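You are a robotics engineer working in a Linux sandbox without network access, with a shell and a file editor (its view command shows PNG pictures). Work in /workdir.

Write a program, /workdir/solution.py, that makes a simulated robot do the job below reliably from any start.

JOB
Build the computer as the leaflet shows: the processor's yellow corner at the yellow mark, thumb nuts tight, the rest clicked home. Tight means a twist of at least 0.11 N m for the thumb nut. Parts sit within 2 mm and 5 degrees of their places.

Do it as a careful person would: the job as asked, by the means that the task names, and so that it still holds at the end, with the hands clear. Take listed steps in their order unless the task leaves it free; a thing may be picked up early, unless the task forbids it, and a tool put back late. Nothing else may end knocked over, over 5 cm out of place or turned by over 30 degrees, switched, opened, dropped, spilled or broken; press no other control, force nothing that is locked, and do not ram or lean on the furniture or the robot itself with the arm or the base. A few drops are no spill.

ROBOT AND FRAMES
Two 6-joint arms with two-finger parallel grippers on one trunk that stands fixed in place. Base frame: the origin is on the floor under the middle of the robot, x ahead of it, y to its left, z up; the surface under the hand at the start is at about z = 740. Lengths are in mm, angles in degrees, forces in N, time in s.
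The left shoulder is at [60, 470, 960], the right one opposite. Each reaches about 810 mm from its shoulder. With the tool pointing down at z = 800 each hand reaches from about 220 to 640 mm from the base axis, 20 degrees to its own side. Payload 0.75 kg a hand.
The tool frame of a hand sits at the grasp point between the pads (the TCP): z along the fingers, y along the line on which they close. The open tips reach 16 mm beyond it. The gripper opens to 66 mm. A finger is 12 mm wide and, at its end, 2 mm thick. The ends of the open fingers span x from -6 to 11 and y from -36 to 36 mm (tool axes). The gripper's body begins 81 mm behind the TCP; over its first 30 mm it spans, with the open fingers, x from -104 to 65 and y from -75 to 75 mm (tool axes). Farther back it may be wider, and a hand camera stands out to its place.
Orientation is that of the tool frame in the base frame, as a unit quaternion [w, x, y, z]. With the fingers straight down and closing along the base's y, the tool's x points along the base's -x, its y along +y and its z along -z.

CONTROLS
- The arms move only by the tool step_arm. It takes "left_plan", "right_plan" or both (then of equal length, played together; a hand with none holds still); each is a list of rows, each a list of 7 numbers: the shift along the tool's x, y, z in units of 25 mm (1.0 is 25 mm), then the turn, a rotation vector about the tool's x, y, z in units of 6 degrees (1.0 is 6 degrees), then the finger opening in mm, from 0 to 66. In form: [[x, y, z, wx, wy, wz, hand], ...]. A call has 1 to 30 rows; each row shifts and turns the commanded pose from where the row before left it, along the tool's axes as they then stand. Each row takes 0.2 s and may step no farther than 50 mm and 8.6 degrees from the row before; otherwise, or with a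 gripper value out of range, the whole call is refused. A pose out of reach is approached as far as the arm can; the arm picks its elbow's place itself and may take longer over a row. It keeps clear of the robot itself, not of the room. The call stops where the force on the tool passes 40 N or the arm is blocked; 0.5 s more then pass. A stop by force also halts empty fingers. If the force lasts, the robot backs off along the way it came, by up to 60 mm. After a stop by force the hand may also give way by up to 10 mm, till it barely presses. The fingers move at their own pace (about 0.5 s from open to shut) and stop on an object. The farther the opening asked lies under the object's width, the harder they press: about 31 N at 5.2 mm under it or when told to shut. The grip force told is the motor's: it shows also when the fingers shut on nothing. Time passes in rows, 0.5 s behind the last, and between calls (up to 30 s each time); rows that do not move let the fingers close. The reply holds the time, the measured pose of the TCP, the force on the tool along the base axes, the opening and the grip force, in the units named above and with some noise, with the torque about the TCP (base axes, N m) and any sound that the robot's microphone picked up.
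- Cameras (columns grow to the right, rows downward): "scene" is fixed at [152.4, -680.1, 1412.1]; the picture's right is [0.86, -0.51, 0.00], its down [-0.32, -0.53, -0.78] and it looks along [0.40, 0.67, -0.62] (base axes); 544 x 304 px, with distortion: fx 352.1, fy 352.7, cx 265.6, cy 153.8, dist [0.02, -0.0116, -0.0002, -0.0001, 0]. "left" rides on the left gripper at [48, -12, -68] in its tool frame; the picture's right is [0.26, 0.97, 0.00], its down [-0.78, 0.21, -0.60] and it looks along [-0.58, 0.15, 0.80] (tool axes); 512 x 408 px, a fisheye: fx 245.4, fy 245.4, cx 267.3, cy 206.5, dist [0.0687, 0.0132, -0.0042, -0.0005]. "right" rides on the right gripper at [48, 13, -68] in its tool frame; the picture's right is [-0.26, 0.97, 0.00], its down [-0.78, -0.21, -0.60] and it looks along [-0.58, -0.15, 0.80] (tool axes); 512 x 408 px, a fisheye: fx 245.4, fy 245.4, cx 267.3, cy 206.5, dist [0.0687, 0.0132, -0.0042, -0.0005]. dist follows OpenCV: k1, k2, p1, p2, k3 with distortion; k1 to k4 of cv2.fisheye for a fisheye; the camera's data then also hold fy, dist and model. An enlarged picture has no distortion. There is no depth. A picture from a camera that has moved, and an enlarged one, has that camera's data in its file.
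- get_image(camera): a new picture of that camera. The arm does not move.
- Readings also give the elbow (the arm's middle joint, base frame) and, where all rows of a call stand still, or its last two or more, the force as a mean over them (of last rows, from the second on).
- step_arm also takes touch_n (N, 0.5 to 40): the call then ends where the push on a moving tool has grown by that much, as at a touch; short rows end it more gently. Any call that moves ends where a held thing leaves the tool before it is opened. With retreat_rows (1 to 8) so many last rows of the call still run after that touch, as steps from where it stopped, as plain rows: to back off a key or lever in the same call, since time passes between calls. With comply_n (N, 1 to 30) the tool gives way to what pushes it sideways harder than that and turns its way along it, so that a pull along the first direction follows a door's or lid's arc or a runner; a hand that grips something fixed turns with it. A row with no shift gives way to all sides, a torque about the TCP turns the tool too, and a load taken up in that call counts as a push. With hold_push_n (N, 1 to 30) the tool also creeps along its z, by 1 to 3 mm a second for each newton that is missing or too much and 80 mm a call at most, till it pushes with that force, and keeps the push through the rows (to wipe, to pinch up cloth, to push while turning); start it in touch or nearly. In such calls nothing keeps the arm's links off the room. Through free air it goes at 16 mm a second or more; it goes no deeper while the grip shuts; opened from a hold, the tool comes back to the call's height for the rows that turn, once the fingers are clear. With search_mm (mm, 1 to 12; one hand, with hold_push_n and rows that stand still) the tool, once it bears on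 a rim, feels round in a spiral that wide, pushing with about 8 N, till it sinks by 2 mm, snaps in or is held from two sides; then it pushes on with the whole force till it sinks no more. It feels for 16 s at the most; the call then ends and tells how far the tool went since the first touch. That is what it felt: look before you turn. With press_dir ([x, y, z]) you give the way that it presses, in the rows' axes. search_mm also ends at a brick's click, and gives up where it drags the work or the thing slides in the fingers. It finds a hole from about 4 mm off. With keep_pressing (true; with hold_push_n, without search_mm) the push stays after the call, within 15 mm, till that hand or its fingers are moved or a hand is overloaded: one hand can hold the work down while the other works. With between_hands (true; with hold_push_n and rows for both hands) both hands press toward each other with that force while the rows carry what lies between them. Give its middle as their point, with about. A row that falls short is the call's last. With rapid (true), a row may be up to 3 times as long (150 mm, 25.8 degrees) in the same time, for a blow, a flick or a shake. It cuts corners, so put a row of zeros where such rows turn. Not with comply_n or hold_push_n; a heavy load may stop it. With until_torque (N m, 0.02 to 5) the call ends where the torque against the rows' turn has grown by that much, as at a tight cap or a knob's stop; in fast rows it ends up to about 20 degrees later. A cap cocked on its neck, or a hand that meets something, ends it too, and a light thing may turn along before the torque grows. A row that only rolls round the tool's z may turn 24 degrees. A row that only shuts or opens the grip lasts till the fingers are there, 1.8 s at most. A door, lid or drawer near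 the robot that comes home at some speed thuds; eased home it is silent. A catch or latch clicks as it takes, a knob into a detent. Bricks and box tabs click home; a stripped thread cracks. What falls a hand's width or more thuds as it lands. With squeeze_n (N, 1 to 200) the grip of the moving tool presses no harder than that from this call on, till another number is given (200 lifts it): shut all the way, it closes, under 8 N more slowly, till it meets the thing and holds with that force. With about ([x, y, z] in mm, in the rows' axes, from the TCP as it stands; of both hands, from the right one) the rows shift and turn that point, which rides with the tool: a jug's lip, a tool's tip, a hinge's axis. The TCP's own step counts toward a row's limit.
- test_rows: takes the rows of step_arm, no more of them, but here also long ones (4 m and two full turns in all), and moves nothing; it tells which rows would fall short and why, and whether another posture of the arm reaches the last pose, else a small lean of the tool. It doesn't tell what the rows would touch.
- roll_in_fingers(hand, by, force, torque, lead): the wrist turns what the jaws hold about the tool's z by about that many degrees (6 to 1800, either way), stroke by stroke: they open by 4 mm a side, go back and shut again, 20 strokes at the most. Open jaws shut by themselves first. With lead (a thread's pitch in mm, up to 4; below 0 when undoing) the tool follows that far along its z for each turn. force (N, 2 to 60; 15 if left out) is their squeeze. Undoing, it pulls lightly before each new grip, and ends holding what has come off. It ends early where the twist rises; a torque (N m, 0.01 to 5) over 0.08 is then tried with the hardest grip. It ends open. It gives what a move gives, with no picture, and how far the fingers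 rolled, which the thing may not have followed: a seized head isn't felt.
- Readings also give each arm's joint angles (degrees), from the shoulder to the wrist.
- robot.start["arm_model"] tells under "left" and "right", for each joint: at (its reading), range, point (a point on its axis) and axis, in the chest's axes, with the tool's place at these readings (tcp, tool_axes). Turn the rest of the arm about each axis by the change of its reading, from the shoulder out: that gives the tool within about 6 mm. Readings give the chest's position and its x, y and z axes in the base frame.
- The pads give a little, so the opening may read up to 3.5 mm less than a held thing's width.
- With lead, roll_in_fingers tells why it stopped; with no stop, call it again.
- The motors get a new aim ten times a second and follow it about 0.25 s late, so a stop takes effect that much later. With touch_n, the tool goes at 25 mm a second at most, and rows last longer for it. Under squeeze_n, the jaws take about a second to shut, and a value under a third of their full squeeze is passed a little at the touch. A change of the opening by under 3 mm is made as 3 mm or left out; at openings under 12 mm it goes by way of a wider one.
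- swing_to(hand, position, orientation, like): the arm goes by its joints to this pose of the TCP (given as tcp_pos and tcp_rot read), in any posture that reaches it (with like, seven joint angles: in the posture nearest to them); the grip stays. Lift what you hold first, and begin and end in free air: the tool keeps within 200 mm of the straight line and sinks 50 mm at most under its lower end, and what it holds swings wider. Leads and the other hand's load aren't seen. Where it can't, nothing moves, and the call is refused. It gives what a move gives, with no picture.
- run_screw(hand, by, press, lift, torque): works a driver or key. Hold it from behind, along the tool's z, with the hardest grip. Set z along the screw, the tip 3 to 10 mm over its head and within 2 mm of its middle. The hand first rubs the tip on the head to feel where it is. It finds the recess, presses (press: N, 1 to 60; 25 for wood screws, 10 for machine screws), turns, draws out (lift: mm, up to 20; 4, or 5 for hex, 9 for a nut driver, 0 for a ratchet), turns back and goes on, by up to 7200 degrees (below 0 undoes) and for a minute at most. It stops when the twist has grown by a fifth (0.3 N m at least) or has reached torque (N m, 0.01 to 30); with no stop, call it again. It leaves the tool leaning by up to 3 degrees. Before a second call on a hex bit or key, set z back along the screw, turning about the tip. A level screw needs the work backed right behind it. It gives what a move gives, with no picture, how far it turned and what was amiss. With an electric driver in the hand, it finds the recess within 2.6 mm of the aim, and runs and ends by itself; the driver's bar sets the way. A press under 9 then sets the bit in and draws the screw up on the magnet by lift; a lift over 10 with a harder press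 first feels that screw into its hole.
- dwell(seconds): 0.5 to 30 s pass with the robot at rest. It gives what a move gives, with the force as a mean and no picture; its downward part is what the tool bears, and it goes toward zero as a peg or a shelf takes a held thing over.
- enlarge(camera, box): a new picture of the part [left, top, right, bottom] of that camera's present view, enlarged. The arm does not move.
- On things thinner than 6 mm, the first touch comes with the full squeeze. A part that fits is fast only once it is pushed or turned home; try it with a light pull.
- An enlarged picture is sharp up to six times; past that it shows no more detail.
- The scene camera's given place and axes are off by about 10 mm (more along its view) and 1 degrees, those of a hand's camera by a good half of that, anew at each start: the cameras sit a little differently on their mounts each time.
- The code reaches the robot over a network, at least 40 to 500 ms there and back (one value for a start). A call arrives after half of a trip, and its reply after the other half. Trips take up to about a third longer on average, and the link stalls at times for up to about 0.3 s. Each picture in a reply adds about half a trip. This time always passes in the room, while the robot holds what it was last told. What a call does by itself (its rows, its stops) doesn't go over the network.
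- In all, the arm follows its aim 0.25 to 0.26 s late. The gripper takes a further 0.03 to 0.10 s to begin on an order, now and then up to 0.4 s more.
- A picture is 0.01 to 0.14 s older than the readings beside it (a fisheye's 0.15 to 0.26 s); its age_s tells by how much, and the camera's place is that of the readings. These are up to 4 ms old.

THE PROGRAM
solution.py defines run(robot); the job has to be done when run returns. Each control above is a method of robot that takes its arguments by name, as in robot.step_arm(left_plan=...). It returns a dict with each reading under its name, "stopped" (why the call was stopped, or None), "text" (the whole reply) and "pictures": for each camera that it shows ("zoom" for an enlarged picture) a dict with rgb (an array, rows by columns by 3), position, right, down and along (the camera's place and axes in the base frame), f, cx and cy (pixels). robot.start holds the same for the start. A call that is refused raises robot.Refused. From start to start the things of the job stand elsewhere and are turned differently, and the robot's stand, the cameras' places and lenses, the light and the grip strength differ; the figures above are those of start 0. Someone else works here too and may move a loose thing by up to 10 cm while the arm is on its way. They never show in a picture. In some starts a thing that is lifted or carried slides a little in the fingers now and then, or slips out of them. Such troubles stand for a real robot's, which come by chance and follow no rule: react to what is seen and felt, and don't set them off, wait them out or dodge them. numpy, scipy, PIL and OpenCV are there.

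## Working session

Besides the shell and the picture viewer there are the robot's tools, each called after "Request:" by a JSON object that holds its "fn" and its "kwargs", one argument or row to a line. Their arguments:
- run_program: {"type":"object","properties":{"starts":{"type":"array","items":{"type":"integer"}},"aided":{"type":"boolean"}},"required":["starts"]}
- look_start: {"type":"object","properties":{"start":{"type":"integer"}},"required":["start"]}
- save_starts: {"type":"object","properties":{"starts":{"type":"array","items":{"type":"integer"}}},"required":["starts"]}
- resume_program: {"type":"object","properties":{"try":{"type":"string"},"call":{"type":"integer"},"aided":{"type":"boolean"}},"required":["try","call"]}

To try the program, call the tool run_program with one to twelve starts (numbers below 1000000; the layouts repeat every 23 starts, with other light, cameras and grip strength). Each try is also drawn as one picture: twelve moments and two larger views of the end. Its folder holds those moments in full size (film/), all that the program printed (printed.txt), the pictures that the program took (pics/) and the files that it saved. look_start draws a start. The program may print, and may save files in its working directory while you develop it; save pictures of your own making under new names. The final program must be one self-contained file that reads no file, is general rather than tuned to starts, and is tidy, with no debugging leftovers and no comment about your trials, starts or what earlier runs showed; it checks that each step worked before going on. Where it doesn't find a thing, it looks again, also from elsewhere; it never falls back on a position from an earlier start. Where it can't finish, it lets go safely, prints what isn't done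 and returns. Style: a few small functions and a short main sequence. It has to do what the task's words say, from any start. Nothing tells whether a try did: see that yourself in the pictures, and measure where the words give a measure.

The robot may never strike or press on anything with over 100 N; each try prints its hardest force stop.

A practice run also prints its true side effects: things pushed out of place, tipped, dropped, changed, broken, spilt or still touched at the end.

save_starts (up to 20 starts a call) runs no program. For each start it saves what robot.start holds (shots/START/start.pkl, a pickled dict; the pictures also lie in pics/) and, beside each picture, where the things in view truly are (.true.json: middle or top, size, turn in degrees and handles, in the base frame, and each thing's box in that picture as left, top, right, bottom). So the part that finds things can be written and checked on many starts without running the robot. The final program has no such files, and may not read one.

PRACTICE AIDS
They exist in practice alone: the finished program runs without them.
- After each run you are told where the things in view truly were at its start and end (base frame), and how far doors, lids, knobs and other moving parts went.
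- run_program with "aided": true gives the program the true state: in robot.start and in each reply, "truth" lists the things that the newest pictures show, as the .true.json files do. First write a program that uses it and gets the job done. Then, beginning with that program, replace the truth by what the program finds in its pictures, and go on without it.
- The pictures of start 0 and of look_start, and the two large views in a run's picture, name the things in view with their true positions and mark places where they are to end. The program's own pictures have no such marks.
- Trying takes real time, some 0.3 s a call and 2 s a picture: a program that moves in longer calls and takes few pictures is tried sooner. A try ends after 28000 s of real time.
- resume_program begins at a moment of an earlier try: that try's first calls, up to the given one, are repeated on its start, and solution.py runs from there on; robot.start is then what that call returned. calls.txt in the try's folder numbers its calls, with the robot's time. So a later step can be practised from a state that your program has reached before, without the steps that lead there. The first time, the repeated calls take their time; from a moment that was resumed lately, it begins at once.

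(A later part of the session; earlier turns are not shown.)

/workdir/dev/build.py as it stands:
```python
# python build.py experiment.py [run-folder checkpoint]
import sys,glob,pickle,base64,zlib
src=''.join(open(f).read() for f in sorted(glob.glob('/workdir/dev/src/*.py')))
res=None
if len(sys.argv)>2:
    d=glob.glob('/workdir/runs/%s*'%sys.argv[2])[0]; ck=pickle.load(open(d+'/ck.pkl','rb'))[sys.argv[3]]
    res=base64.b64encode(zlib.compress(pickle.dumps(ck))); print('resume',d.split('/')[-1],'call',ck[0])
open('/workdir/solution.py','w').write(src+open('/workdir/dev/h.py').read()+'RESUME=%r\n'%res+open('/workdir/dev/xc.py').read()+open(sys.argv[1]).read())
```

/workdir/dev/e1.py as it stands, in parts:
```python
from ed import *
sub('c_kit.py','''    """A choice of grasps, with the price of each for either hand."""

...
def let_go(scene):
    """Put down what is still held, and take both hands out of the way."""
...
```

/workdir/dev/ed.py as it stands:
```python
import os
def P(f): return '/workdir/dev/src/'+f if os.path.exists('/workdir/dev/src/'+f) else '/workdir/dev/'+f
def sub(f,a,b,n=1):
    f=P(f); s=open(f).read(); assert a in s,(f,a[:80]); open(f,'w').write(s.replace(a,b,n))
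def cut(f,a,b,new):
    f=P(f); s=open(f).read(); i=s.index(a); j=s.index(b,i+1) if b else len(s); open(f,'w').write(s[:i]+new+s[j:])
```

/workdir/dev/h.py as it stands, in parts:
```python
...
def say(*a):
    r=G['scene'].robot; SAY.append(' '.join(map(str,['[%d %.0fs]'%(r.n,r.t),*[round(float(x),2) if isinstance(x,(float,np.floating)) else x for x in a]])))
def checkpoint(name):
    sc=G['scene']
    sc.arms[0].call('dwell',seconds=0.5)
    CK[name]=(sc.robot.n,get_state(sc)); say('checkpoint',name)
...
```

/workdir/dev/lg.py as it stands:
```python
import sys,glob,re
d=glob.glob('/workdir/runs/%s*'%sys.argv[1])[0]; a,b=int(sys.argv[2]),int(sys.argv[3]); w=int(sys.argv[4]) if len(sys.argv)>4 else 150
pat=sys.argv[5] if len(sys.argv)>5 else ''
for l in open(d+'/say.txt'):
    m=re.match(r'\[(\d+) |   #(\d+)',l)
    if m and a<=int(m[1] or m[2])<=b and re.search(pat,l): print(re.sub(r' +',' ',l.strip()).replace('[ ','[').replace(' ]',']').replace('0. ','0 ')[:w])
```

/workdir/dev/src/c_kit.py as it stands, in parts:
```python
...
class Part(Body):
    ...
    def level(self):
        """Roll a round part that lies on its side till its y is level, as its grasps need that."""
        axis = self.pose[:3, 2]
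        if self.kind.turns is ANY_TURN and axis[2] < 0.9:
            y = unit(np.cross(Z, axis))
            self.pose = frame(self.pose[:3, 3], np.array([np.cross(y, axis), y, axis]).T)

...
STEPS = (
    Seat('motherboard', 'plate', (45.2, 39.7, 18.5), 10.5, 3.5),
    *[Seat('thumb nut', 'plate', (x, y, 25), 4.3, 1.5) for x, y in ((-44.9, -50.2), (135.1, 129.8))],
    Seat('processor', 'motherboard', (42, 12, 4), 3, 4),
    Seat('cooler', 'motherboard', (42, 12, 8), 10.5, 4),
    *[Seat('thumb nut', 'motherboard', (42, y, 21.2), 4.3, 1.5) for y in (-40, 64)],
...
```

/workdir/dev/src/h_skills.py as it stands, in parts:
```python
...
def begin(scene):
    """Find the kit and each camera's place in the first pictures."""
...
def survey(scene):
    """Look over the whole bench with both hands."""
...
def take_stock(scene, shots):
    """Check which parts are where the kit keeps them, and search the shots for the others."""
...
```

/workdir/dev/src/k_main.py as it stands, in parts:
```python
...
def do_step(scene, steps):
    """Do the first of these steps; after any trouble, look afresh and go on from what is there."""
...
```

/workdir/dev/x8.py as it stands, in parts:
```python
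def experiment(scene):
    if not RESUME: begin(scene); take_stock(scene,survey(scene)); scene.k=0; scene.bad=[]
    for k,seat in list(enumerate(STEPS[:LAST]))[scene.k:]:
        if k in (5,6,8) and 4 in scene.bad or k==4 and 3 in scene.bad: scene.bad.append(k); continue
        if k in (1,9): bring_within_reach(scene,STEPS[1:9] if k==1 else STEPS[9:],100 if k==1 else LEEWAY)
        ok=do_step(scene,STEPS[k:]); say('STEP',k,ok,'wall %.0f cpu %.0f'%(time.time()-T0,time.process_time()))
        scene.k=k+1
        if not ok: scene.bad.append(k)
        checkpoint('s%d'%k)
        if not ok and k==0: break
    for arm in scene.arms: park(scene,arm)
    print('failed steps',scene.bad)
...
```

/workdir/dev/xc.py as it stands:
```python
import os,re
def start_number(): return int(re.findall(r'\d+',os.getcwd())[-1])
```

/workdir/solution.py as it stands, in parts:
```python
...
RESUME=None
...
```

```bash
cd /workdir/dev; python - <<'EOF'
from ed import *
sub('c_kit.py','''ANY_TURN and axis[2] < 0.9:''','''ANY_TURN and abs(axis[2]) < 0.9:''')
EOF
python t70.py 8; cd ../runs; for f in $(grep -l "slipped out" */say.txt); do echo == $f; grep -B4 "slipped out" $f | cut -c1-230; done | head -150
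```

```text
power button [-140.   -290.     12.75] direct inf relay None t 0 3
    hand-over plan 8.106462959312895
    giver right pinch [0. 0. 3.] [-0. -0.  1.] taker [ 0.    0.   24.41] [ 0.91 -0.24 -0.34] room 10.97950512072892 z [-0.14  0.81 -0.57] [-0.02 -0.83 -0.56] [-105.45   20.    170.  ] 35.691072416704124 37.073992562009224
    t 12
== 041_start48/say.txt
[513 634s] at grasp True [-0.53 -0.43  0.58 -0.09  0.03 -0.02]
[514 635s] gripped 23.8 [-0.33 -0.15  0.48 -0.    0.05 -0.04] [-3.9  0.9  0.6]
[518 639s] lifted True 23.8 [-0.33  0.08 -0.15 -0.02  0.01  0.  ] [ 1.5 -0.6 -4.3]
   #521 step_arm: heard: thud | stopped in row 4 (left hand): the held thing left the tool; the commanded pose is now the measured one
[521 647s] TROUBLE the motherboard slipped out of the fingers
== 041_start76/say.txt
[51 111s] at grasp True [ 0.11  0.05  0.82 -0.02  0.26 -0.23]
[52 112s] gripped 23.8 [-0.04  0.03  0.58  0.17  0.45 -0.24] [-0.9 -0.3 -0.3]
[55 116s] lifted True 23.8 [ 0.35  0.06  0.38 -0.32  1.04 -0.12] [ 1.3 -1.  -5.5]
   #58 step_arm: heard: thud | stopped in row 8 (left hand): the held thing left the tool; the commanded pose is now the measured one
[58 124s] TROUBLE the motherboard slipped out of the fingers
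== 042_start163/say.txt
[511 603s] pick look 0.85 [ 0.2   0.37 -0.33  0.08  0.01 -0.05]
[513 607s] at grasp True [-0.22 -0.38 -0.29  0.03 -0.04 -0.12]
[514 608s] gripped 23.5 [0.24 0.06 0.09 0.14 0.01 0.04] [-3.8  1.   0.9]
   #515 step_arm: stopped in row 8 (left hand): the held thing left the tool; the commanded pose is now the measured one
[515 610s] TROUBLE the motherboard slipped out of the fingers
== 042_start168/say.txt
[623 1091s] pick look 0.57 [-0.13 -0.24  0.14 -0.64 -0.27  0.19]
[625 1095s] at grasp True [-0.   -0.65  0.07 -0.12 -0.15 -0.13]
[626 1096s] gripped 51.5 [ 0.28 -0.31  0.39 -0.11 -0.2  -0.09] [ 0.8 -0.5  0.8]
   #627 step_arm: stopped in row 8 (left hand): the held thing left the tool; the commanded pose is now the measured one
[627 1098s] TROUBLE the cooler slipped out of the fingers
== 042_start181/say.txt
[1354 2343s] at grasp True [ 0.27 -0.79 -0.17 -0.18 -0.1  -0.04]
[1355 2344s] gripped 49.0 [ 0.66 -1.64  2.37 -0.29 -0.17  0.01] [ 0.3  0.7 -0.5]
[1359 2348s] lifted True 49.0 [ 0.25 -1.62  1.5  -0.23 -0.02 -0.06] [-1.   0.  -1.1]
   #1362 step_arm: heard: thud | stopped in row 9 (left hand): the held thing left the tool; the commanded pose is now the measured one
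[1362 2354s] TROUBLE the fan slipped out of the fingers
--
   #1896 step_arm: stops so far: 1
   #1897 dwell: stops so far: 1
[1899 3127s] lifted True 11.2 [ 0.23 -1.76  0.08 -0.81  0.94  0.03] [ 0.5  0.  -3.3]
   #1900 step_arm: stops so far: 1 | stopped in row 5 (right hand): the held thing left the tool; the commanded pose is now the measured one
[1900 3130s] TROUBLE the sound card slipped out of the fingers
```

```bash
cd /workdir/runs; for s in 163 183; do echo == $s; grep -n -m1 "STEP 0" 042_start$s/say.txt; grep -E "INSTALL mother|lifted|TROUBLE|sight|gripped" 042_start$s/say.txt | head -16 | cut -c1-200; done; for s in 48 76; do echo == $s;  grep -E "INSTALL mother|lifted|TROUBLE|found|study" 041_start$s/say.txt | tail -12 | cut -c1-200; done; grep -h "INSTALL mother" 042*/say.txt | cut -c1-140
```

```text
== 163
1296:[1782 2134s] STEP 0 False wall 1537 cpu 195
[34 63s] INSTALL motherboard left 0.42 [  5.24  88.1   22.52 175.73  -0.    38.96] 25.0 7.623368455516996
[52 116s] gripped 23.5 [-0.33  0.16 -0.35 -0.    0.1   0.17] [-4.2  1.3  1.8]
[56 120s] lifted True 23.5 [-0.53 -0.01 -0.23  0.    0.05  0.08] [ 0.1 -0.7 -5.3]
[65 134s] sight False [False, True] [ 3.67 -2.23 35.   -0.44 -1.1   0.21] [-0.53  0.   -0.23  0.    0.05  0.  ]
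[76 148s] sight True [False, True] [-9.14 -5.55 17.06 -0.07 15.51  1.2 ] [  0.47  -0.42  -0.53   0.06 -14.83  -1.4 ]
[87 162s] sight True [False, True] [-8.68 -3.61 15.58  0.94  7.8  -1.61] [  1.17  -0.6   -0.25  -0.89 -22.38   0.12]
[98 174s] sight True [True, True] [ 0.35  1.82 14.68  0.1   1.65  0.14] [  1.23  -0.49  -0.05  -0.86 -23.9   -0.04]
[158 232s] sight True [True, True] [ 0.12  1.87 15.53 -0.13  0.5   0.14] [  1.75  -0.3    0.29  -0.36 -24.04  -0.06]
[168 242s] sight True [True, True] [ 0.36  0.87 15.69  0.23 -0.39 -0.23] [  1.88  -0.29   0.33  -0.39 -23.99  -0.1 ]
[218 290s] sight True [True, True] [ 0.8   0.77 15.35  0.03 -0.19  0.23] [  1.48  -0.25   0.22  -0.2  -23.67  -0.35]
[270 340s] sight True [True, True] [ 0.36  0.51 15.7  -0.15 -0.47  0.05] [  1.47  -0.56  -0.05  -0.04 -23.33  -0.41]
[277 345s] sight True [np.False_, True] [-0.48 -0.88 17.02 -0.09 -0.29 -0.18] [  1.55  -0.36   0.11  -0.1  -23.32  -0.39]
[320 388s] sight True [True, True] [-0.93  0.84 11.89  0.53  0.36 -0.19] [  1.74  -0.32   2.57  -0.24 -23.75  -0.16]
[327 393s] sight True [np.False_, True] [ 0.25 -0.09 16.06  0.06 -0.13  0.02] [  1.95  -0.32   2.69  -0.25 -23.73  -0.18]
[386 450s] sight True [np.False_, True] [ 0.82 -0.32 15.2   0.14 -0.16 -0.1 ] [  1.7   -0.04   2.88  -0.32 -23.59  -0.21]
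[432 497s] TROUBLE the motherboard does not go into its place
== 183
80:[348 473s] STEP 0 True wall 524 cpu 70
[33 68s] INSTALL motherboard left 0.02 [ 14.8  88.1  23.    0.  180.    0. ] 0.0 15.382813992425746
[54 128s] gripped 23.7 [-0.21  0.01  0.41  0.03  0.13 -0.01] [0.4 1.2 1.6]
[58 131s] lifted True 23.7 [-0.35 -0.1   0.93  0.04  0.16  0.13] [ 1.1 -0.5 -5.1]
[67 147s] sight True [np.False_, np.True_] [-4.73 -3.01 31.5   0.6  19.31  1.36] [ -0.76   0.21   2.32  -0.84 -18.98  -1.45]
[78 164s] sight True [True, True] [-7.4  -2.85 14.89  0.34  3.33 -1.29] [  0.21  -0.83   1.58  -1.12 -22.03  -0.14]
[89 177s] sight True [True, True] [ 2.19  0.21 17.16  0.03  0.09  0.04] [  0.57  -0.79   1.51  -1.11 -22.46  -0.09]
[97 185s] sight True [True, True] [ 0.07  0.   16.38  0.16  0.08 -0.12] [  0.97  -0.79   1.64  -1.16 -22.46  -0.07]
[157 254s] sight True [True, True] [ 0.45  1.56 15.81 -0.72 -0.42 -0.16] [  1.1   -0.8    1.44  -0.22 -21.93   0.01]
[164 261s] sight True [True, True] [ 0.25  0.53 14.69  0.2   0.09  0.21] [  1.11  -0.6    1.65  -0.26 -21.88   0.04]
[210 315s] sight True [True, True] [ 2.32 -0.24 18.34 -0.14 -0.22  0.07] [  1.74  -0.99   1.54  -0.16 -22.07  -0.23]
[220 326s] sight True [True, True] [-1.02 -1.45 14.78 -0.22 -0.5   0.27] [  3.46  -0.04   1.58  -0.24 -21.96  -0.48]
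[230 337s] sight True [True, True] [ 0.29 -0.63 16.5   0.12  0.07  0.12] [  3.86  -0.04   1.4   -0.24 -22.01  -0.6 ]
[272 385s] sight True [True, True] [ 1.3  -0.14  3.15 -0.94 -2.38 -0.45] [  4.9   -0.1    0.92  -0.43 -21.85  -0.55]
[293 409s] sight True [True, True] [ 1.94  0.93  0.02  0.02 -0.21 -0.36] [  3.69  -0.96   1.3   -0.37 -22.52  -0.36]
[301 419s] sight True [True, True] [-3.07 -0.05 12.6   0.04  0.6   0.02] [  3.12  -0.52   1.76  -0.31 -22.34  -0.38]
[311 430s] sight True [True, np.True_] [-0.33  1.18 12.98  0.25  0.47 -0.05] [  1.25  -0.43   1.86  -0.37 -22.44  -0.03]
== 48
[521 647s] TROUBLE the motherboard slipped out of the fingers
[528 655s] study 0.81 [ 52.62 284.4   26.86] [-0.01  0.    1.  ] 0.99
[533 665s] study 0.71 [ 52.81 284.77  26.57] [-0.    0.01  1.  ] 0.94
[533 665s] INSTALL motherboard left 0.42 [  5.24  88.1   22.52 175.73  -0.    38.96] 25.0 7.702121104063217
[563 704s] lifted True 23.8 [-1.12  0.08 -1.3   0.01 -0.23  0.38] [-0.7 -0.9 -4.3]
[622 782s] TROUBLE the right arm stopped: stopped in row 2 (right hand): the arm was blocked; the commanded pose is now the measured one
[669 865s] study 0.79 [-165.11  -61.56    8.13] [-0.08 -0.99  0.1 ] -94.62
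[674 874s] study 0.79 [-165.11  -61.7     7.89] [-0.08 -0.99  0.1 ] -94.64
[697 912s] lifted True 16.4 [-0.22 -0.04 -1.55  0.43 -0.03 -0.01] [ 0.7  0.5 -1.4]
[803 1206s] study 0.89 [-187.61  160.44    2.35] [-0.61 -0.79 -0.11] 52.32
[811 1222s] study 0.64 [-190.19  159.31    4.89] [-0.6  -0.79 -0.13] 52.61
[834 1255s] lifted True 16.4 [-0.93 -0.11  0.91  0.03 -4.61 -0.04] [ 0.6 -2.3 -0.8]
== 76
[1496 1745s] TROUBLE the thumb nut does not go into its place
[1522 1774s] study 0.66 [  -7.67 -121.29   31.96] [-0.    0.01  1.  ] -32.44
[1529 1788s] study 0.5 [  -7.58 -118.71   30.76] [ 0.01 -0.01  1.  ] -34.75
[1535 1799s] study 0.6 [  -7.78 -118.67   31.08] [ 0. -0.  1.] -33.92
[1546 1834s] TROUBLE the right arm stopped: stopped in row 17 (right hand): the held thing left the tool; the commanded pose is now the measured one
[1555 1844s] found 0.25 [ -15.99 -181.47   12.35] [ 0.78 -0.48  0.4 ]
[1555 1844s] study 0.87 [ -15.61 -181.59    9.24] [ 0.82 -0.48  0.31] -30.16
[1560 1852s] study 0.7 [ -14.09 -180.2     6.64] [ 0.86 -0.5   0.14] -30.21
[1560 1852s] TROUBLE no hand can take the thumb nut to its place
[1569 1884s] study 0.84 [ -12.68 -182.01    3.31] [ 0.86 -0.51  0.04] -30.96
[1574 1893s] study 0.72 [ -13.65 -181.23    4.75] [ 0.85 -0.5   0.14] -30.43
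[1574 1893s] TROUBLE no hand can take the thumb nut to its place
[32 63s] INSTALL motherboard left 0.23 [ 11.21  88.1   24.76   0.   160.     0.  ] 20.0 12.459886870288962
[34 63s] INSTALL motherboard left 0.42 [  5.24  88.1   22.52 175.73  -0.    38.96] 25.0 7.623368455516996
[495 579s] INSTALL motherboard left 0.45 [  4.58  88.1   22.09 173.87  -0.    46.59] 30.0 9.959660291711167
[535 642s] INSTALL motherboard left 0.45 [  4.58  88.1   22.09 173.87  -0.    46.59] 30.0 9.93928645262914
[782 998s] INSTALL motherboard left 0.41 [  4.58  88.1   22.09 173.87  -0.    46.59] 30.0 9.96217448230096
[1273 1526s] INSTALL motherboard left 0.44 [  4.58  88.1   22.09 173.87  -0.    46.59] 30.0 8.742166464654616
[1729 2024s] INSTALL motherboard left 0.49 [  3.97  88.1   21.55 171.67  -0.    54.13] 35.0 10.098198197121846
[32 58s] INSTALL motherboard left 0.21 [ 12.12  88.1   24.51   0.   165.     0.  ] 15.0 10.242729022989316
[33 65s] INSTALL motherboard left 0.19 [  6.71  88.1   23.06 178.46  -0.    23.49] 15.0 11.92461436564286
[33 73s] INSTALL motherboard left 0.39 [  5.24  88.1   22.52 175.73  -0.    38.96] 25.0 8.387768508729444
[34 58s] INSTALL motherboard left 1.05 [  6.14  88.1   23.62   0.   130.     0.  ] 50.0 6.409351040729575
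[32 58s] INSTALL motherboard left 0.12 [ 13.02  88.1   24.13   0.   170.     0.  ] 10.0 13.114885367748528
[33 54s] INSTALL motherboard left 0.19 [ 12.12  88.1   24.51   0.   165.     0.  ] 15.0 11.109753015819408
[32 59s] INSTALL motherboard left 0.22 [ 12.12  88.1   24.51   0.   165.     0.  ] 15.0 9.48829019293649
[33 68s] INSTALL motherboard left 1.22 [ -3.09  88.1   24.12   0.   135.     0.  ] 45.0 5.348139895261205
[113 228s] INSTALL motherboard left 1.2 [ -3.09  88.1   24.12   0.   135.     0.  ] 45.0 5.497137311346862
[32 60s] INSTALL motherboard left 0.18 [ 12.12  88.1   24.51   0.   165.     0.  ] 15.0 11.681584437695399
[106 177s] INSTALL motherboard left 0.18 [ 12.12  88.1   24.51   0.   165.     0.  ] 15.0 12.065333123694082
[33 68s] INSTALL motherboard left 0.02 [ 14.8  88.1  23.    0.  180.    0. ] 0.0 15.382813992425746
```

```bash
cd /workdir/dev; cat > x9.py <<'EOF'
def experiment(scene):
    if not RESUME: begin(scene); take_stock(scene,survey(scene)); scene.k=0; scene.bad=[]
    for k in ONLY:
        if k<scene.k: continue
        ok=do_step(scene,STEPS[k:]); say('STEP',k,ok,'wall %.0f cpu %.0f'%(time.time()-T0,time.process_time()))
        scene.k=k+1
        if not ok: scene.bad.append(k)
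        checkpoint('s%d'%k)
        if not ok: let_go(scene)
    let_go(scene)
    print('failed steps',scene.bad)
T0=time.time()
ONLY=[0,7,11]; WALL=1500
EOF
sed -i 's/    for arm in scene.arms: park(scene,arm)/    let_go(scene)/; s/        checkpoint(.s%d.%k)/        if not ok: let_go(scene)\n&/' x8.py; cat x8.py; python build.py x9.py
```

```text
def experiment(scene):
    if not RESUME: begin(scene); take_stock(scene,survey(scene)); scene.k=0; scene.bad=[]
    for k,seat in list(enumerate(STEPS[:LAST]))[scene.k:]:
        if k in (5,6,8) and 4 in scene.bad or k==4 and 3 in scene.bad: scene.bad.append(k); continue
        if k in (1,9): bring_within_reach(scene,STEPS[1:9] if k==1 else STEPS[9:],100 if k==1 else LEEWAY)
        ok=do_step(scene,STEPS[k:]); say('STEP',k,ok,'wall %.0f cpu %.0f'%(time.time()-T0,time.process_time()))
        scene.k=k+1
        if not ok: scene.bad.append(k)
        if not ok: let_go(scene)
        checkpoint('s%d'%k)
        if not ok and k==0: break
    let_go(scene)
    print('failed steps',scene.bad)
T0=time.time()
LAST=16; WALL=5400
```

Request:
{"fn": "run_program", "kwargs": {
  "starts": [23,169,165]
}}

```text
start 23: the program ran to its end; ended at 475 s after 320 calls; force stops 0; side effects: none; picture: runs/044_start23/film.png
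truly, at the start (base frame, mm): green motherboard middle [550.0, 270.0, 775.0], turned -90.0 degrees; processor middle [385.0, 190.0, 760.0], turned -90.0 degrees; copper cooler middle [385.0, 310.0, 766.0], turned -90.0 degrees; thumb nut middle [380.0, 115.0, 769.0], turned -90.0 degrees; thumb nut middle [405.0, 44.0, 756.0], turned -73.0 degrees; thumb nut middle [380.0, 11.0, 769.0], turned -90.0 degrees; thumb nut middle [309.0, -42.0, 751.0], turned -121.0 degrees; cooler fan middle [380.0, -110.0, 755.0], turned -90.0 degrees; purple heat sink middle [365.0, -205.0, 755.0], turned -90.0 degrees; memory stick middle [590.0, -215.0, 768.0], turned -90.0 degrees; memory stick middle [590.0, -260.0, 768.0], turned -90.0 degrees; graphics card middle [480.0, -337.0, 787.0], turned -90.0 degrees; sound card middle [445.0, -227.0, 756.0], turned -173.0 degrees; teal drive middle [610.0, -320.0, 798.0], turned -90.0 degrees; teal drive middle [610.0, -380.0, 798.0], turned -90.0 degrees; green power button middle [360.0, -310.0, 761.0], turned -90.0 degrees
truly, at the end (base frame, mm): green motherboard middle [545.0, 20.0, 781.0], turned -90.0 degrees; processor middle [385.0, 190.0, 760.0], turned -90.0 degrees; copper cooler middle [385.0, 310.0, 766.0], turned -90.0 degrees; thumb nut middle [380.0, 115.0, 769.0], turned -90.0 degrees; thumb nut middle [403.0, 44.0, 756.0], turned -140.0 degrees; thumb nut middle [380.0, 11.0, 769.0], turned -90.0 degrees; thumb nut middle [310.0, -43.0, 751.0], turned -56.0 degrees; cooler fan middle [380.0, -110.0, 755.0], turned -90.0 degrees; purple heat sink middle [529.0, 45.0, 777.0], turned -90.0 degrees; memory stick middle [590.0, -215.0, 768.0], turned -90.0 degrees; memory stick middle [590.0, -260.0, 768.0],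 turned -90.0 degrees; graphics card middle [480.0, -337.0, 787.0], turned -90.0 degrees; sound card middle [457.0, 61.0, 801.0], turned -90.0 degrees; teal drive middle [610.0, -320.0, 798.0], turned -90.0 degrees; teal drive middle [610.0, -380.0, 798.0], turned -90.0 degrees; green power button middle [360.0, -310.0, 761.0], turned -90.0 degrees
failed steps []

start 169: the program ran to its end; ended at 418 s after 269 calls; force stops 0; side effects: none; picture: runs/044_start169/film.png
truly, at the start (base frame, mm): green motherboard middle [550.0, 320.0, 775.0], turned -90.0 degrees; processor middle [385.0, 240.0, 760.0], turned -90.0 degrees; copper cooler middle [385.0, 360.0, 766.0], turned -90.0 degrees; thumb nut middle [315.0, 224.0, 753.0], turned -169.0 degrees; thumb nut middle [356.0, 88.0, 756.0], turned -92.0 degrees; thumb nut middle [302.0, 49.0, 748.0], turned 172.0 degrees; thumb nut middle [318.0, -31.0, 753.0], turned -174.0 degrees; cooler fan middle [380.0, -60.0, 755.0], turned -90.0 degrees; purple heat sink middle [313.0, -120.0, 752.0], turned -90.0 degrees; memory stick middle [590.0, -165.0, 768.0], turned -90.0 degrees; memory stick middle [590.0, -210.0, 768.0], turned -90.0 degrees; graphics card middle [480.0, -288.0, 787.0], turned -90.0 degrees; sound card middle [415.0, -291.0, 780.0], turned -90.0 degrees; teal drive middle [610.0, -270.0, 798.0], turned -90.0 degrees; teal drive middle [610.0, -330.0, 798.0], turned -90.0 degrees; green power button middle [360.0, -260.0, 761.0], turned -90.0 degrees
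truly, at the end (base frame, mm): green motherboard middle [545.0, 70.0, 781.0], turned -90.0 degrees; processor middle [385.0, 240.0, 760.0], turned -90.0 degrees; copper cooler middle [385.0, 360.0, 766.0], turned -90.0 degrees; thumb nut middle [315.0, 225.0, 752.0], turned 135.0 degrees; thumb nut middle [353.0, 88.0, 756.0], turned -159.0 degrees; thumb nut middle [302.0, 49.0, 748.0], turned 172.0 degrees; thumb nut middle [318.0, -30.0, 753.0], turned 132.0 degrees; cooler fan middle [380.0, -60.0, 755.0], turned -90.0 degrees; purple heat sink middle [529.0, 95.0, 777.0], turned -90.0 degrees; memory stick middle [590.0, -165.0, 768.0], turned -90.0 degrees; memory stick middle [590.0, -210.0, 768.0], turned -90.0 degrees; graphics card middle [480.0, -287.0, 787.0], turned -90.0 degrees; sound card middle [457.0, 111.0, 801.0], turned -89.0 degrees; teal drive middle [610.0, -270.0, 798.0], turned -90.0 degrees; teal drive middle [610.0, -330.0, 798.0], turned -90.0 degrees; green power button middle [360.0, -260.0, 761.0], turned -90.0 degrees
failed steps []

start 165: the program ran to its end; ended at 627 s after 334 calls; force stops 0; side effects: none; picture: runs/044_start165/film.png
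truly, at the start (base frame, mm): green motherboard middle [550.0, 270.0, 775.0], turned -90.0 degrees; processor middle [385.0, 190.0, 760.0], turned -90.0 degrees; copper cooler middle [352.0, 339.0, 766.0], turned -176.0 degrees; thumb nut middle [380.0, 115.0, 769.0], turned -90.0 degrees; thumb nut middle [386.0, 42.0, 756.0], turned 179.0 degrees; thumb nut middle [380.0, 11.0, 769.0], turned -90.0 degrees; thumb nut middle [380.0, -41.0, 769.0], turned -90.0 degrees; cooler fan middle [380.0, -110.0, 755.0], turned -90.0 degrees; purple heat sink middle [307.0, 76.0, 752.0], turned 81.0 degrees; memory stick middle [590.0, -215.0, 768.0], turned -90.0 degrees; memory stick middle [590.0, -260.0, 768.0], turned -90.0 degrees; graphics card middle [480.0, -337.0, 787.0], turned -90.0 degrees; sound card middle [415.0, -341.0, 780.0], turned -90.0 degrees; teal drive middle [610.0, -320.0, 798.0], turned -90.0 degrees; teal drive middle [610.0, -380.0, 798.0], turned -90.0 degrees; green power button middle [360.0, -310.0, 761.0], turned -90.0 degrees
truly, at the end (base frame, mm): green motherboard middle [545.0, 20.0, 781.0], turned -90.0 degrees; processor middle [385.0, 190.0, 760.0], turned -90.0 degrees; copper cooler middle [352.0, 339.0, 766.0], turned -176.0 degrees; thumb nut middle [380.0, 115.0, 769.0], turned -90.0 degrees; thumb nut middle [386.0, 45.0, 756.0], turned 111.0 degrees; thumb nut middle [380.0, 11.0, 769.0], turned -90.0 degrees; thumb nut middle [380.0, -41.0, 769.0], turned -90.0 degrees; cooler fan middle [380.0, -110.0, 755.0], turned -90.0 degrees; purple heat sink middle [529.0, 45.0, 777.0], turned -90.0 degrees; memory stick middle [590.0, -215.0, 768.0], turned -90.0 degrees; memory stick middle [590.0, -260.0, 768.0], turned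 -90.0 degrees; graphics card middle [480.0, -337.0, 787.0], turned -90.0 degrees; sound card middle [457.0, 61.0, 801.0], turned -90.0 degrees; teal drive middle [610.0, -320.0, 798.0], turned -90.0 degrees; teal drive middle [610.0, -380.0, 798.0], turned -90.0 degrees; green power button middle [360.0, -310.0, 761.0], turned -90.0 degrees
failed steps []
```

```bash
cd /workdir/runs; for s in 23 169 165; do echo == $s; grep -vE "spot |\] \[|build|slide|settled|^\[[0-9]+ [0-9]+s\] \[" 044_start$s/say.txt | grep -E "TROUBLE|HAND|hand-over|RELAY|INSTALL|STEP|study|reconsider|found|gripped|DONE|peck|#" | cut -c1-170 | tail -42; done
```

```text
== 23
[33 58s] INSTALL motherboard left 0.22 [ 12.12  88.1   24.51   0.   165.     0.  ] 15.0 9.693195923136955
[110 176s] DONE motherboard True False [ 0.16 -0.04 -0.51 -0.04 -0.02 -0.49]
[110 176s] STEP 0 True wall 109 cpu 42
[111 178s] INSTALL heat sink right 2.89 [   0.    -33.05   18.16 -100.84 -100.84  -41.77] 45.0 4.578395977186631
[182 261s] DONE heat sink True False [-0.15 -0.11  0.79 -0.06  0.01  0.16]
   #204 step_arm: heard: snap
[206 290s] STEP 7 True wall 183 cpu 59
[218 308s] hand-over plan 2.28
[267 393s] INSTALL sound card left 0.05 [ -1.22  -8.08  51.21 124.08 125.17  -4.87] 4.86 17.86609093196448
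   #304 step_arm: heard: snap
[313 459s] DONE sound card True True [ 0.05 -0.21 -0.99  0.3   0.15 -0.03]
[313 459s] STEP 11 True wall 274 cpu 90
== 169
[32 58s] INSTALL motherboard left 0.12 [ 13.02  88.1   24.13   0.   170.     0.  ] 10.0 13.077992535812328
[109 176s] DONE motherboard True False [-0.34  0.45 -0.06  0.06  0.12 -0.05]
[109 176s] STEP 0 True wall 117 cpu 52
[121 192s] INSTALL heat sink left 1.34 [   0.      8.03   19.55  107.28 -107.28   33.83] 35.0 16.244850977979382
   #181 step_arm: heard: snap
[190 302s] DONE heat sink True True [ 0.08  0.11 -0.35  0.12  0.03  0.35]
[190 302s] STEP 7 True wall 187 cpu 75
[191 304s] INSTALL sound card right 1.16 [  0.   -14.46  47.33 -97.52 -97.52 -45.48] 50.0 7.802298635953861
   #253 step_arm: heard: snap
[262 400s] DONE sound card True True [ 0.62  0.1  -0.88  0.28 -0.44  0.96]
[262 400s] STEP 11 True wall 237 cpu 87
== 165
[33 65s] INSTALL motherboard left 0.19 [  6.71  88.1   23.06 178.46  -0.    23.49] 15.0 11.922456639463412
[104 190s] DONE motherboard True False [-0.84  0.58 -0.22 -0.09 -0.08  0.12]
[104 190s] STEP 0 True wall 119 cpu 49
[132 253s] hand-over plan 20
[132 253s] TROUBLE no hand can take the heat sink to its place
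[165 334s] hand-over plan 3.9
[179 373s] TROUBLE the fingers did not close as they should
[201 411s] INSTALL heat sink left 0.52 [   0.      6.76   20.52  113.44 -113.44   25.15] 25.0 9.91265794397173
   #259 step_arm: heard: snap
[268 522s] DONE heat sink True True [ 0.24  0.01 -0.29  0.05 -0.22  0.32]
[268 522s] STEP 7 True wall 291 cpu 127
[269 525s] INSTALL sound card right 0.53 [   0.    -13.03   49.55 -107.28 -107.28  -33.83] 35.0 11.363310111069502
   #319 step_arm: heard: snap
[328 612s] DONE sound card True True [ 0.59 -0.16 -0.15 -0.18 -0.7  -0.18]
[328 612s] STEP 11 True wall 335 cpu 139
```

```bash
cd /workdir/dev; python lg.py 044_start165 105 203 190 | grep -v "build\|slide" | head -70; python lg.py 044_start23 207 268 170 | grep -v "build\|slide\|spot"
```

```text
[105 193s] checkpoint s0
[110 199s] spot heat sink 0.45
[110 199s] study 0.39 [-189.29 94.41 10.14] [0.08 -0.12 -0.99] 174.48
[118 215s] spot heat sink 0.36
[118 215s] reconsider [0.69 0.75 0.69 0.6 0.27 0.16] [-0.99 -0.2 0.99 0.09 -0.09 0.11]
[118 215s] study 0.41 [-189.42 94.62 4.49] [-0.97 0.14 -0.18] -12.22
[125 238s] spot heat sink 0.36
[125 238s] study 0.47 [-190.2 95.85 5.56] [-0.98 0.15 -0.11] -8.84
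[132 253s] spot heat sink 0.35
[132 253s] study 0.57 [-192.25 96.15 5.13] [-0.79 0.12 0.59] 171.0
[132 253s] hand-over plan 20
[132 253s] TROUBLE no hand can take the heat sink to its place
[147 285s] spot heat sink 0.4
[147 285s] study 0.54 [-195.3 96.01 8.27] [-0.86 0.14 0.5] 172.53
[152 294s] spot heat sink 0.39
[152 294s] reconsider [0.96 0.95 0.85 0.93 0.05 0.08] [0.26 -0.65 -0.81 0.87 -0.5 0.5]
[152 294s] study 0.31 [-197.25 96.98 5.97] [-0.95 0.16 0.26] 177.83
[159 318s] spot heat sink 0.31
[159 318s] study 0.51 [-197.18 96.53 4.45] [-0.96 0.15 0.25] 170.89
[165 334s] spot heat sink 0.35
[165 334s] study 0.64 [-190.82 95.7 5.06] [-0.88 0.14 0.45] 170.94
[165 334s] hand-over plan 3.9
[165 334s] HAND OVER right [-14.06 30.49 7. -61.52 80.18 -80.18] [0 -8.03 19.55 -107.28 -107.28 -33.83] [-100.31 17.98 170 -117.83 -42.89 -11.33]
[173 364s] pick look 0.41 [-4.77 -1.3 0.45 0.28 -0.09 -0.36]
[173 364s] spot heat sink 0.43
[177 369s] pick look 0.38 [0.1 -0.2 -0.12 -0.01 0.02 0.07]
[178 372s] at grasp True [0.01 0.76 0.93 0.27 -0.09 -0.08]
[179 373s] gripped 0.0 [-0.4 0.49 0.06 0.16 0.15 0.] [-1.1 -1.2 0.6]
[179 373s] TROUBLE the fingers did not close as they should
[194 395s] spot heat sink -0.5
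[194 395s] found 0.49 [-206.5 102.12 -0.08] [-0.07 0.02 1.]
[194 395s] study 0.88 [-207.16 100.95 0.52] [-0.03 0 1.] 166.94
[201 411s] spot heat sink 0.4
[201 411s] reconsider [1.3 0.79 0.85 0.82 0.09 0.02] [1. -0.94 -0.02 0.02 0.03 -0.01]
[201 411s] study 0.81 [-207.38 100.76 -0.49] [0.01 -0 1.] 166.96
[201 411s] INSTALL heat sink left 0.52 [0 6.76 20.52 113.44 -113.44 25.15] 25.0 9.91265794397173
[207 291s] checkpoint s7
[212 296s] study 0.85 [-56.41 -207.66 10.2] [-0.13 0.99 0.03] -65.07
[218 308s] reconsider [1.21 1.11 1.1 1.02 0.13 0.] [-0.02 -0.02 0.02 0.02 -0.03 -1.]
[218 308s] study 0.73 [-55.72 -207.25 8.09] [-0.12 0.99 -0.02] 153.29
[218 308s] hand-over plan 2.28
[218 308s] HAND OVER right [12.59 -53.16 31.5 41.77 -100.84 -100.84] [0 -6.92 51.62 124.72 124.72 -5.45] [-98.35 18.95 170 -27.73 157.24 83.11]
[225 330s] pick look 0.85 [0.05 0.02 -0.17 0.88 0.16 0.06]
[229 334s] pick look 0.83 [1.26 -0.01 -0.36 0.4 -0.07 0.03]
[234 341s] at grasp True [0.08 0.33 0.98 0.29 0.2 -0.2]
[235 342s] gripped 51.1 [0.42 0.1 1.18 0.3 0.27 -0.24] [-0.9 -1. -0.1]
[253 374s] pick look 0.82 [2.51 -0.11 -3.89 0.06 0.59 -0.23]
[257 378s] pick look 0.77 [0.31 0.06 -0.43 0.27 0.2 0.11]
[259 382s] at grasp True [-0.14 -0.27 0.46 0.34 0.6 0.09]
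[260 383s] gripped 11.3 [-0.37 -0.31 0.76 0.41 0.65 -0.06] [-0.6 0.8 0.6]
[267 393s] INSTALL sound card left 0.05 [-1.22 -8.08 51.21 124.08 125.17 -4.87] 4.86 17.86609093196448
```

```bash
cd /workdir/dev; cat vc.py; cat src/b_vision.py; python vc.py 4 1.0 044/165:110:z 044/165:118:z 044/165:125:z 044/165:132:z 044/165:110:zr 044/165:118:zr 044/165:125:zr 044/165:132:zr
```

```text
# python vc.py cols scale run/start:call[:w|z|r] ...   overlays of the looks logged at these calls
import sys
ARG=sys.argv[:]; __name__='x'
exec(open('/workdir/dev/vl.py').read())
os.system('rm -f /workdir/v/a.png')
ims=[];LL={};lab=[]
for a in ARG[3:]:
    run,call,*m=a.split(':'); m=m[0] if m else 'wz'
    if run not in LL: LL={run:load('%s_start%s'%tuple(run.split('/')))}
    es=[e for e in LL[run] if e[2] and e[0]<=int(call)]; es=[e for e in es if e[0]==es[-1][0]]
    for e in es[-2:]:
        sc,shots=unpack(e)
        for k,s in enumerate(shots):
            if 'wz'[k] not in m: continue
            z=float(ARG[2])*512/max(s.size); s.rgb=(255*(s.rgb/255.)**.75).astype(np.uint8)
            ims.append(cv2.resize(s.rgb[:,:,::-1],None,fx=z,fy=z,interpolation=cv2.INTER_CUBIC) if 'r' in m else overlay(s,[sc.bench]+[p for p in sc.parts if p.seen]+sc.hands(),[],z,7/z))
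            lab.append('%s #%d %s'%(run,e[0],e[1]))
show(mont(ims,int(ARG[1]),1,lab))
# ---------------------------------------------------------------- pictures and model fitting

def tone(rgb):
    """Colours on a scale on which shade and colour cast are mere offsets."""
    return np.log(np.asarray(rgb, np.float32) + 18)


class Shot:
    """A picture and the pose of the camera that took it."""

    def __init__(self, picture, pose, hands=()):
        self.rgb, self.pose, self.hands = picture['rgb'], pose, list(hands)
        self.size = np.array(self.rgb.shape[1::-1])
        self.f = np.array([picture['f'], picture.get('fy', picture['f'])])
        self.c = np.array([picture['cx'], picture['cy']]) - 0.5
        self.model = picture.get('model')
        self.k = picture.get('dist')
        self.slopes = {}

    def bend(self, a):
        """Distorted radius in focal lengths at an angle from the axis."""
        if self.model == 'fisheye':
            return a * (1 + sum(k * a ** (2 * i + 2) for i, k in enumerate(self.k)))
        r = np.tan(np.minimum(a, 1.4))
        return r * (1 + self.k[0] * r ** 2 + self.k[1] * np.minimum(r, 1.2) ** 4) if self.model else r

    def project(self, points):
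        q = apply(inv(self.pose), points)
        r = np.maximum(np.hypot(q[..., 0], q[..., 1]), 1e-9)
        a = np.minimum(np.arctan2(r, q[..., 2]), 1.6)
        return q[..., :2] * (self.bend(a) / r)[..., None] * self.f + self.c

    def rays(self, pixels):
        q = (pixels - self.c) / self.f
        r = np.maximum(np.linalg.norm(q, axis=-1), 1e-9)
        table = np.linspace(0, 1.4, 1500)
        a = np.interp(r, self.bend(table), table)
        return np.concatenate([q * (np.sin(a) / r)[..., None], np.cos(a)[..., None]], -1) @ self.pose[:3, :3].T

    def inside(self, pixels, margin=4):
        ok = ((pixels > margin) & (pixels < self.size - 1 - margin)).all(-1)
        if self.model == 'fisheye':
            ok &= np.linalg.norm(pixels - self.c, axis=-1) < 1.1 * self.f[0] - margin
        return ok

    def slope(self, blur):
        """Colour gradients along x and y, scaled to the height of a step."""
        if blur not in self.slopes:
            smooth = cv2.GaussianBlur(tone(self.rgb), (0, 0), blur)
            gain = 2.5 * np.hypot(blur, 1) / 8
            self.slopes[blur] = np.dstack([cv2.Sobel(smooth, -1, 1, 0, scale=gain),
                                           cv2.Sobel(smooth, -1, 0, 1, scale=gain)])
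        return self.slopes[blur]


def lookup(image, pixels):
    flat = pixels.reshape(len(pixels), -1, 2).astype(np.float32)
    parts = [cv2.remap(image[..., i:i + 3], flat, None, cv2.INTER_LINEAR) for i in range(0, image.shape[2], 3)]
    return np.concatenate(parts, -1).reshape(*pixels.shape[:-1], -1)


class Edges:
    """The edges of some bodies that a shot should show, with the colour step across each."""

    def __init__(self, shot, bodies, others, gap=5.0):
        self.shot = shot
        eye = shot.pose[:3, 3]
        found = [self.facing(body, gap) for body in bodies]
        points, tangents, weight = (np.concatenate(part) for part in zip(*found))
        pixels = shot.project(points)
        along = unit(shot.project(points + 0.1 * tangents) - pixels)
        across = along[:, ::-1] * [-1, 1]
        n, distance = len(points), np.linalg.norm(points - eye, axis=1)
        sides = [shot.rays(pixels + side * across) for side in (1.2, -1.2)]
        depth, index, normal, colour = cast(bodies + others, eye, np.vstack([unit(points - eye), *sides]))
        ok = (depth[:n] > distance - 0.4) & (np.minimum(depth[n:2 * n], depth[2 * n:]) > distance * 0.96 - 2)
        tones = tone(np.nan_to_num(colour[n:], nan=120))
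        step = tones[:n] - tones[n:]
        size = np.linalg.norm(step, axis=1)
        known = (index[n:2 * n] >= 0) & (index[2 * n:] >= 0)
        crease = (normal[n:2 * n] * normal[2 * n:]).sum(1) < 0.8
        signed = size > np.where(known, 0.4, 1.2)
        ok &= signed | ((crease | (size > 0.15)) & (np.maximum(tones[:n], tones[n:]).max(1) > 4.0))
        self.points, self.pixels, self.across = points[ok], pixels[ok], across[ok]
        self.step, self.signed = unit(step)[ok].astype(np.float32), signed[ok]
        self.weight = (weight * np.where(signed, np.minimum(size, 1), 0.3))[ok]

    def facing(self, body, gap):
        """Samples of one body that face the camera, thinned to a gap in pixels."""
        shot, rows = self.shot, body.shape.samples
        view = apply(inv(body.pose), shot.pose[:3, 3]) - rows[:, :3]
        front = [(view * rows[:, k:k + 3]).sum(1) > 0 for k in (6, 9)]
        sharp = (rows[:, 6:9] * rows[:, 9:12]).sum(1) < 0.8
        rows = rows[(front[0] != front[1]) | (front[0] & sharp)]
        points, tangents = apply(body.pose, rows[:, :3]), rows[:, 3:6] @ body.pose[:3, :3].T
        pixels = shot.project(points)
        length = np.linalg.norm(shot.project(points + tangents * rows[:, 12:13]) - pixels, axis=1)
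        total = np.cumsum(np.minimum(length, gap) * shot.inside(pixels)) // gap
        keep = np.diff(total, prepend=0) > 0
        return points[keep], tangents[keep], rows[keep, 13]

    def motion(self, base):
        """Pixel motion of the samples per unit of each of the six pose changes in the base frame."""
        local = apply(inv(base), self.points)
        moves = [self.shot.project(apply(base @ twist(0.05 * d), local)) for d in np.eye(6)]
        return (np.stack(moves, -1) - self.pixels[..., None]) / 0.05

    def response(self, pixels, blur, some=slice(None)):
        """How well the picture at these pixels (samples by trials) looks like each edge, from 0 to 1."""
        g = lookup(self.shot.slope(blur), pixels)
        across, step = self.across[some, None].astype(np.float32), self.step[some, None]
        normal = g[..., :3] * across[..., :1] + g[..., 3:] * across[..., 1:]
        skew = np.linalg.norm(g[..., :3] * across[..., 1:] - g[..., 3:] * across[..., :1], axis=-1)
        size = np.linalg.norm(normal, axis=-1)
        match = (normal * step).sum(-1)
        match = np.where(self.signed[some, None], match - 0.4 * np.sqrt(np.maximum(size ** 2 - match ** 2, 0)), size)
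        match = np.maximum(match - 0.7 * skew, 0)
        return match / (match + 0.25)

    def measure(self, reach, blur):
        """Offset to the best edge nearby along each sample's normal, and its strength."""
        offsets = np.arange(-reach, reach + 0.1, 0.5)
        score = self.response(self.pixels[:, None] + offsets[:, None] * self.across[:, None], blur)
        peak = (score[:, 1:-1] >= score[:, :-2]) & (score[:, 1:-1] > score[:, 2:])
        best = (score[:, 1:-1] * peak * np.exp(-0.7 * (offsets[1:-1] / reach) ** 2)).argmax(1)
        rows = np.arange(len(best))
        a, b, c = (score[rows, best + k] for k in range(3))
        exact = offsets[best + 1] + 0.25 * np.clip((c - a) / np.maximum(2 * b - a - c, 1e-6), -1, 1)
        return exact, b * peak[rows, best] * (b > 0.15)


class Fit:
    """The rigid move that lays some bodies onto their edges in the shots.

    `spread` gives the expected error (mm and degrees) along and about the axes of `base`:
    six numbers, or the square root of a covariance matrix. A move that large costs `price` in score.
    """

    def __init__(self, shots, bodies, others, base, spread, search=True, price=0.002):
        self.shots, self.bodies, self.others = shots, bodies, others
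        self.base, self.spread = base, np.diag(spread) if np.ndim(spread) == 1 else spread
        self.change, self.score, self.count = np.zeros(6), 0.0, 0
        self.doubt = self.spread @ self.spread.T
        if search:
            self.search(price)
        for reach, blur in ((5, 1.3), (3, 0.9)):
            self.refine(reach, blur)

    @property
    def move(self):
        return self.base @ twist(self.change) @ inv(self.base)

    @property
    def good(self):
        return self.score > 0.4 and self.count > 12

    def edges(self, gap):
        bodies = [Body(b.shape, self.move @ b.pose) for b in self.bodies]
        found = [Edges(shot, bodies, self.others, gap) for shot in self.shots]
        return [e for e in found if len(e.points) > 3]

    def search(self, price, trials=500):
        """Annealed random search through the expected error, from blurred to sharp."""
        rng = np.random.default_rng(0)
        sets = []
        for e in self.edges(5):
            some = rng.permutation(len(e.points))[:400 // len(self.shots)]
            sets.append((e, some, e.motion(self.base)[some] @ self.spread))
        if not sets:
            return
        motion = np.concatenate([m for _, _, m in sets])
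        metric = np.einsum('nij,nik->jk', motion, motion) / len(motion)
        wide = np.sqrt(np.trace(metric))
        pool, blurs = np.zeros((1, 6)), [b for b in (9, 6, 6, 4, 4, 2.5, 2.5, 1.3) if b < max(0.5 * wide, 3)]
        for k, blur in enumerate(blurs):
            scatter = np.linalg.cholesky(np.linalg.inv(np.eye(6) + (k > 0) * metric / blur ** 2))
            count = trials * (1 if k else 4)
            pool = np.vstack([pool, pool[rng.integers(len(pool), size=count)] + rng.normal(size=(count, 6)) @ scatter.T])
            score = sum(e.weight[some] @ e.response(e.pixels[some, None] + np.einsum('nij,tj->nti', m, pool), blur, some)
                        for e, some, m in sets) / sum(e.weight[some].sum() for e, some, _ in sets)
            pool = pool[np.argsort(price * (pool ** 2).sum(1) - score)[:24 if k < 3 else 8]]
        self.change = self.spread @ pool[0]

    def refine(self, reach, blur):
        """Robust least squares on the distances to the nearest matching edges."""
        found = self.edges(4)
        if not found:
            self.score, self.count = 0.0, 0
            return
        base = self.base @ twist(self.change)
        J = np.vstack([np.einsum('ni,nij->nj', e.across, e.motion(base)) for e in found])
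        offset, strength = (np.concatenate(part) for part in zip(*(e.measure(reach, blur) for e in found)))
        weight = np.concatenate([e.weight for e in found])
        prior, d = np.linalg.inv(self.spread @ self.spread.T), np.zeros(6)
        for scale in np.geomspace(0.6 * reach, 0.25 * reach, 6):
            w = weight * strength / (1 + ((offset - J @ d) / scale) ** 2) ** 2
            information = J.T @ (J * w[:, None]) + prior
            d = np.linalg.solve(information, J.T @ (w * offset) - prior @ self.change)
        self.change = untwist(twist(self.change) @ twist(d))
        good = (np.abs(offset - J @ d) < 1.3) & (strength > 0)
        self.score, self.count = (weight * good).sum() / weight.sum(), int(good.sum())
        self.doubt = np.linalg.inv(information)


def hue(rgb):
    """Colour without its brightness."""
    t = tone(rgb)
    return t - t.mean(-1, keepdims=True)
```

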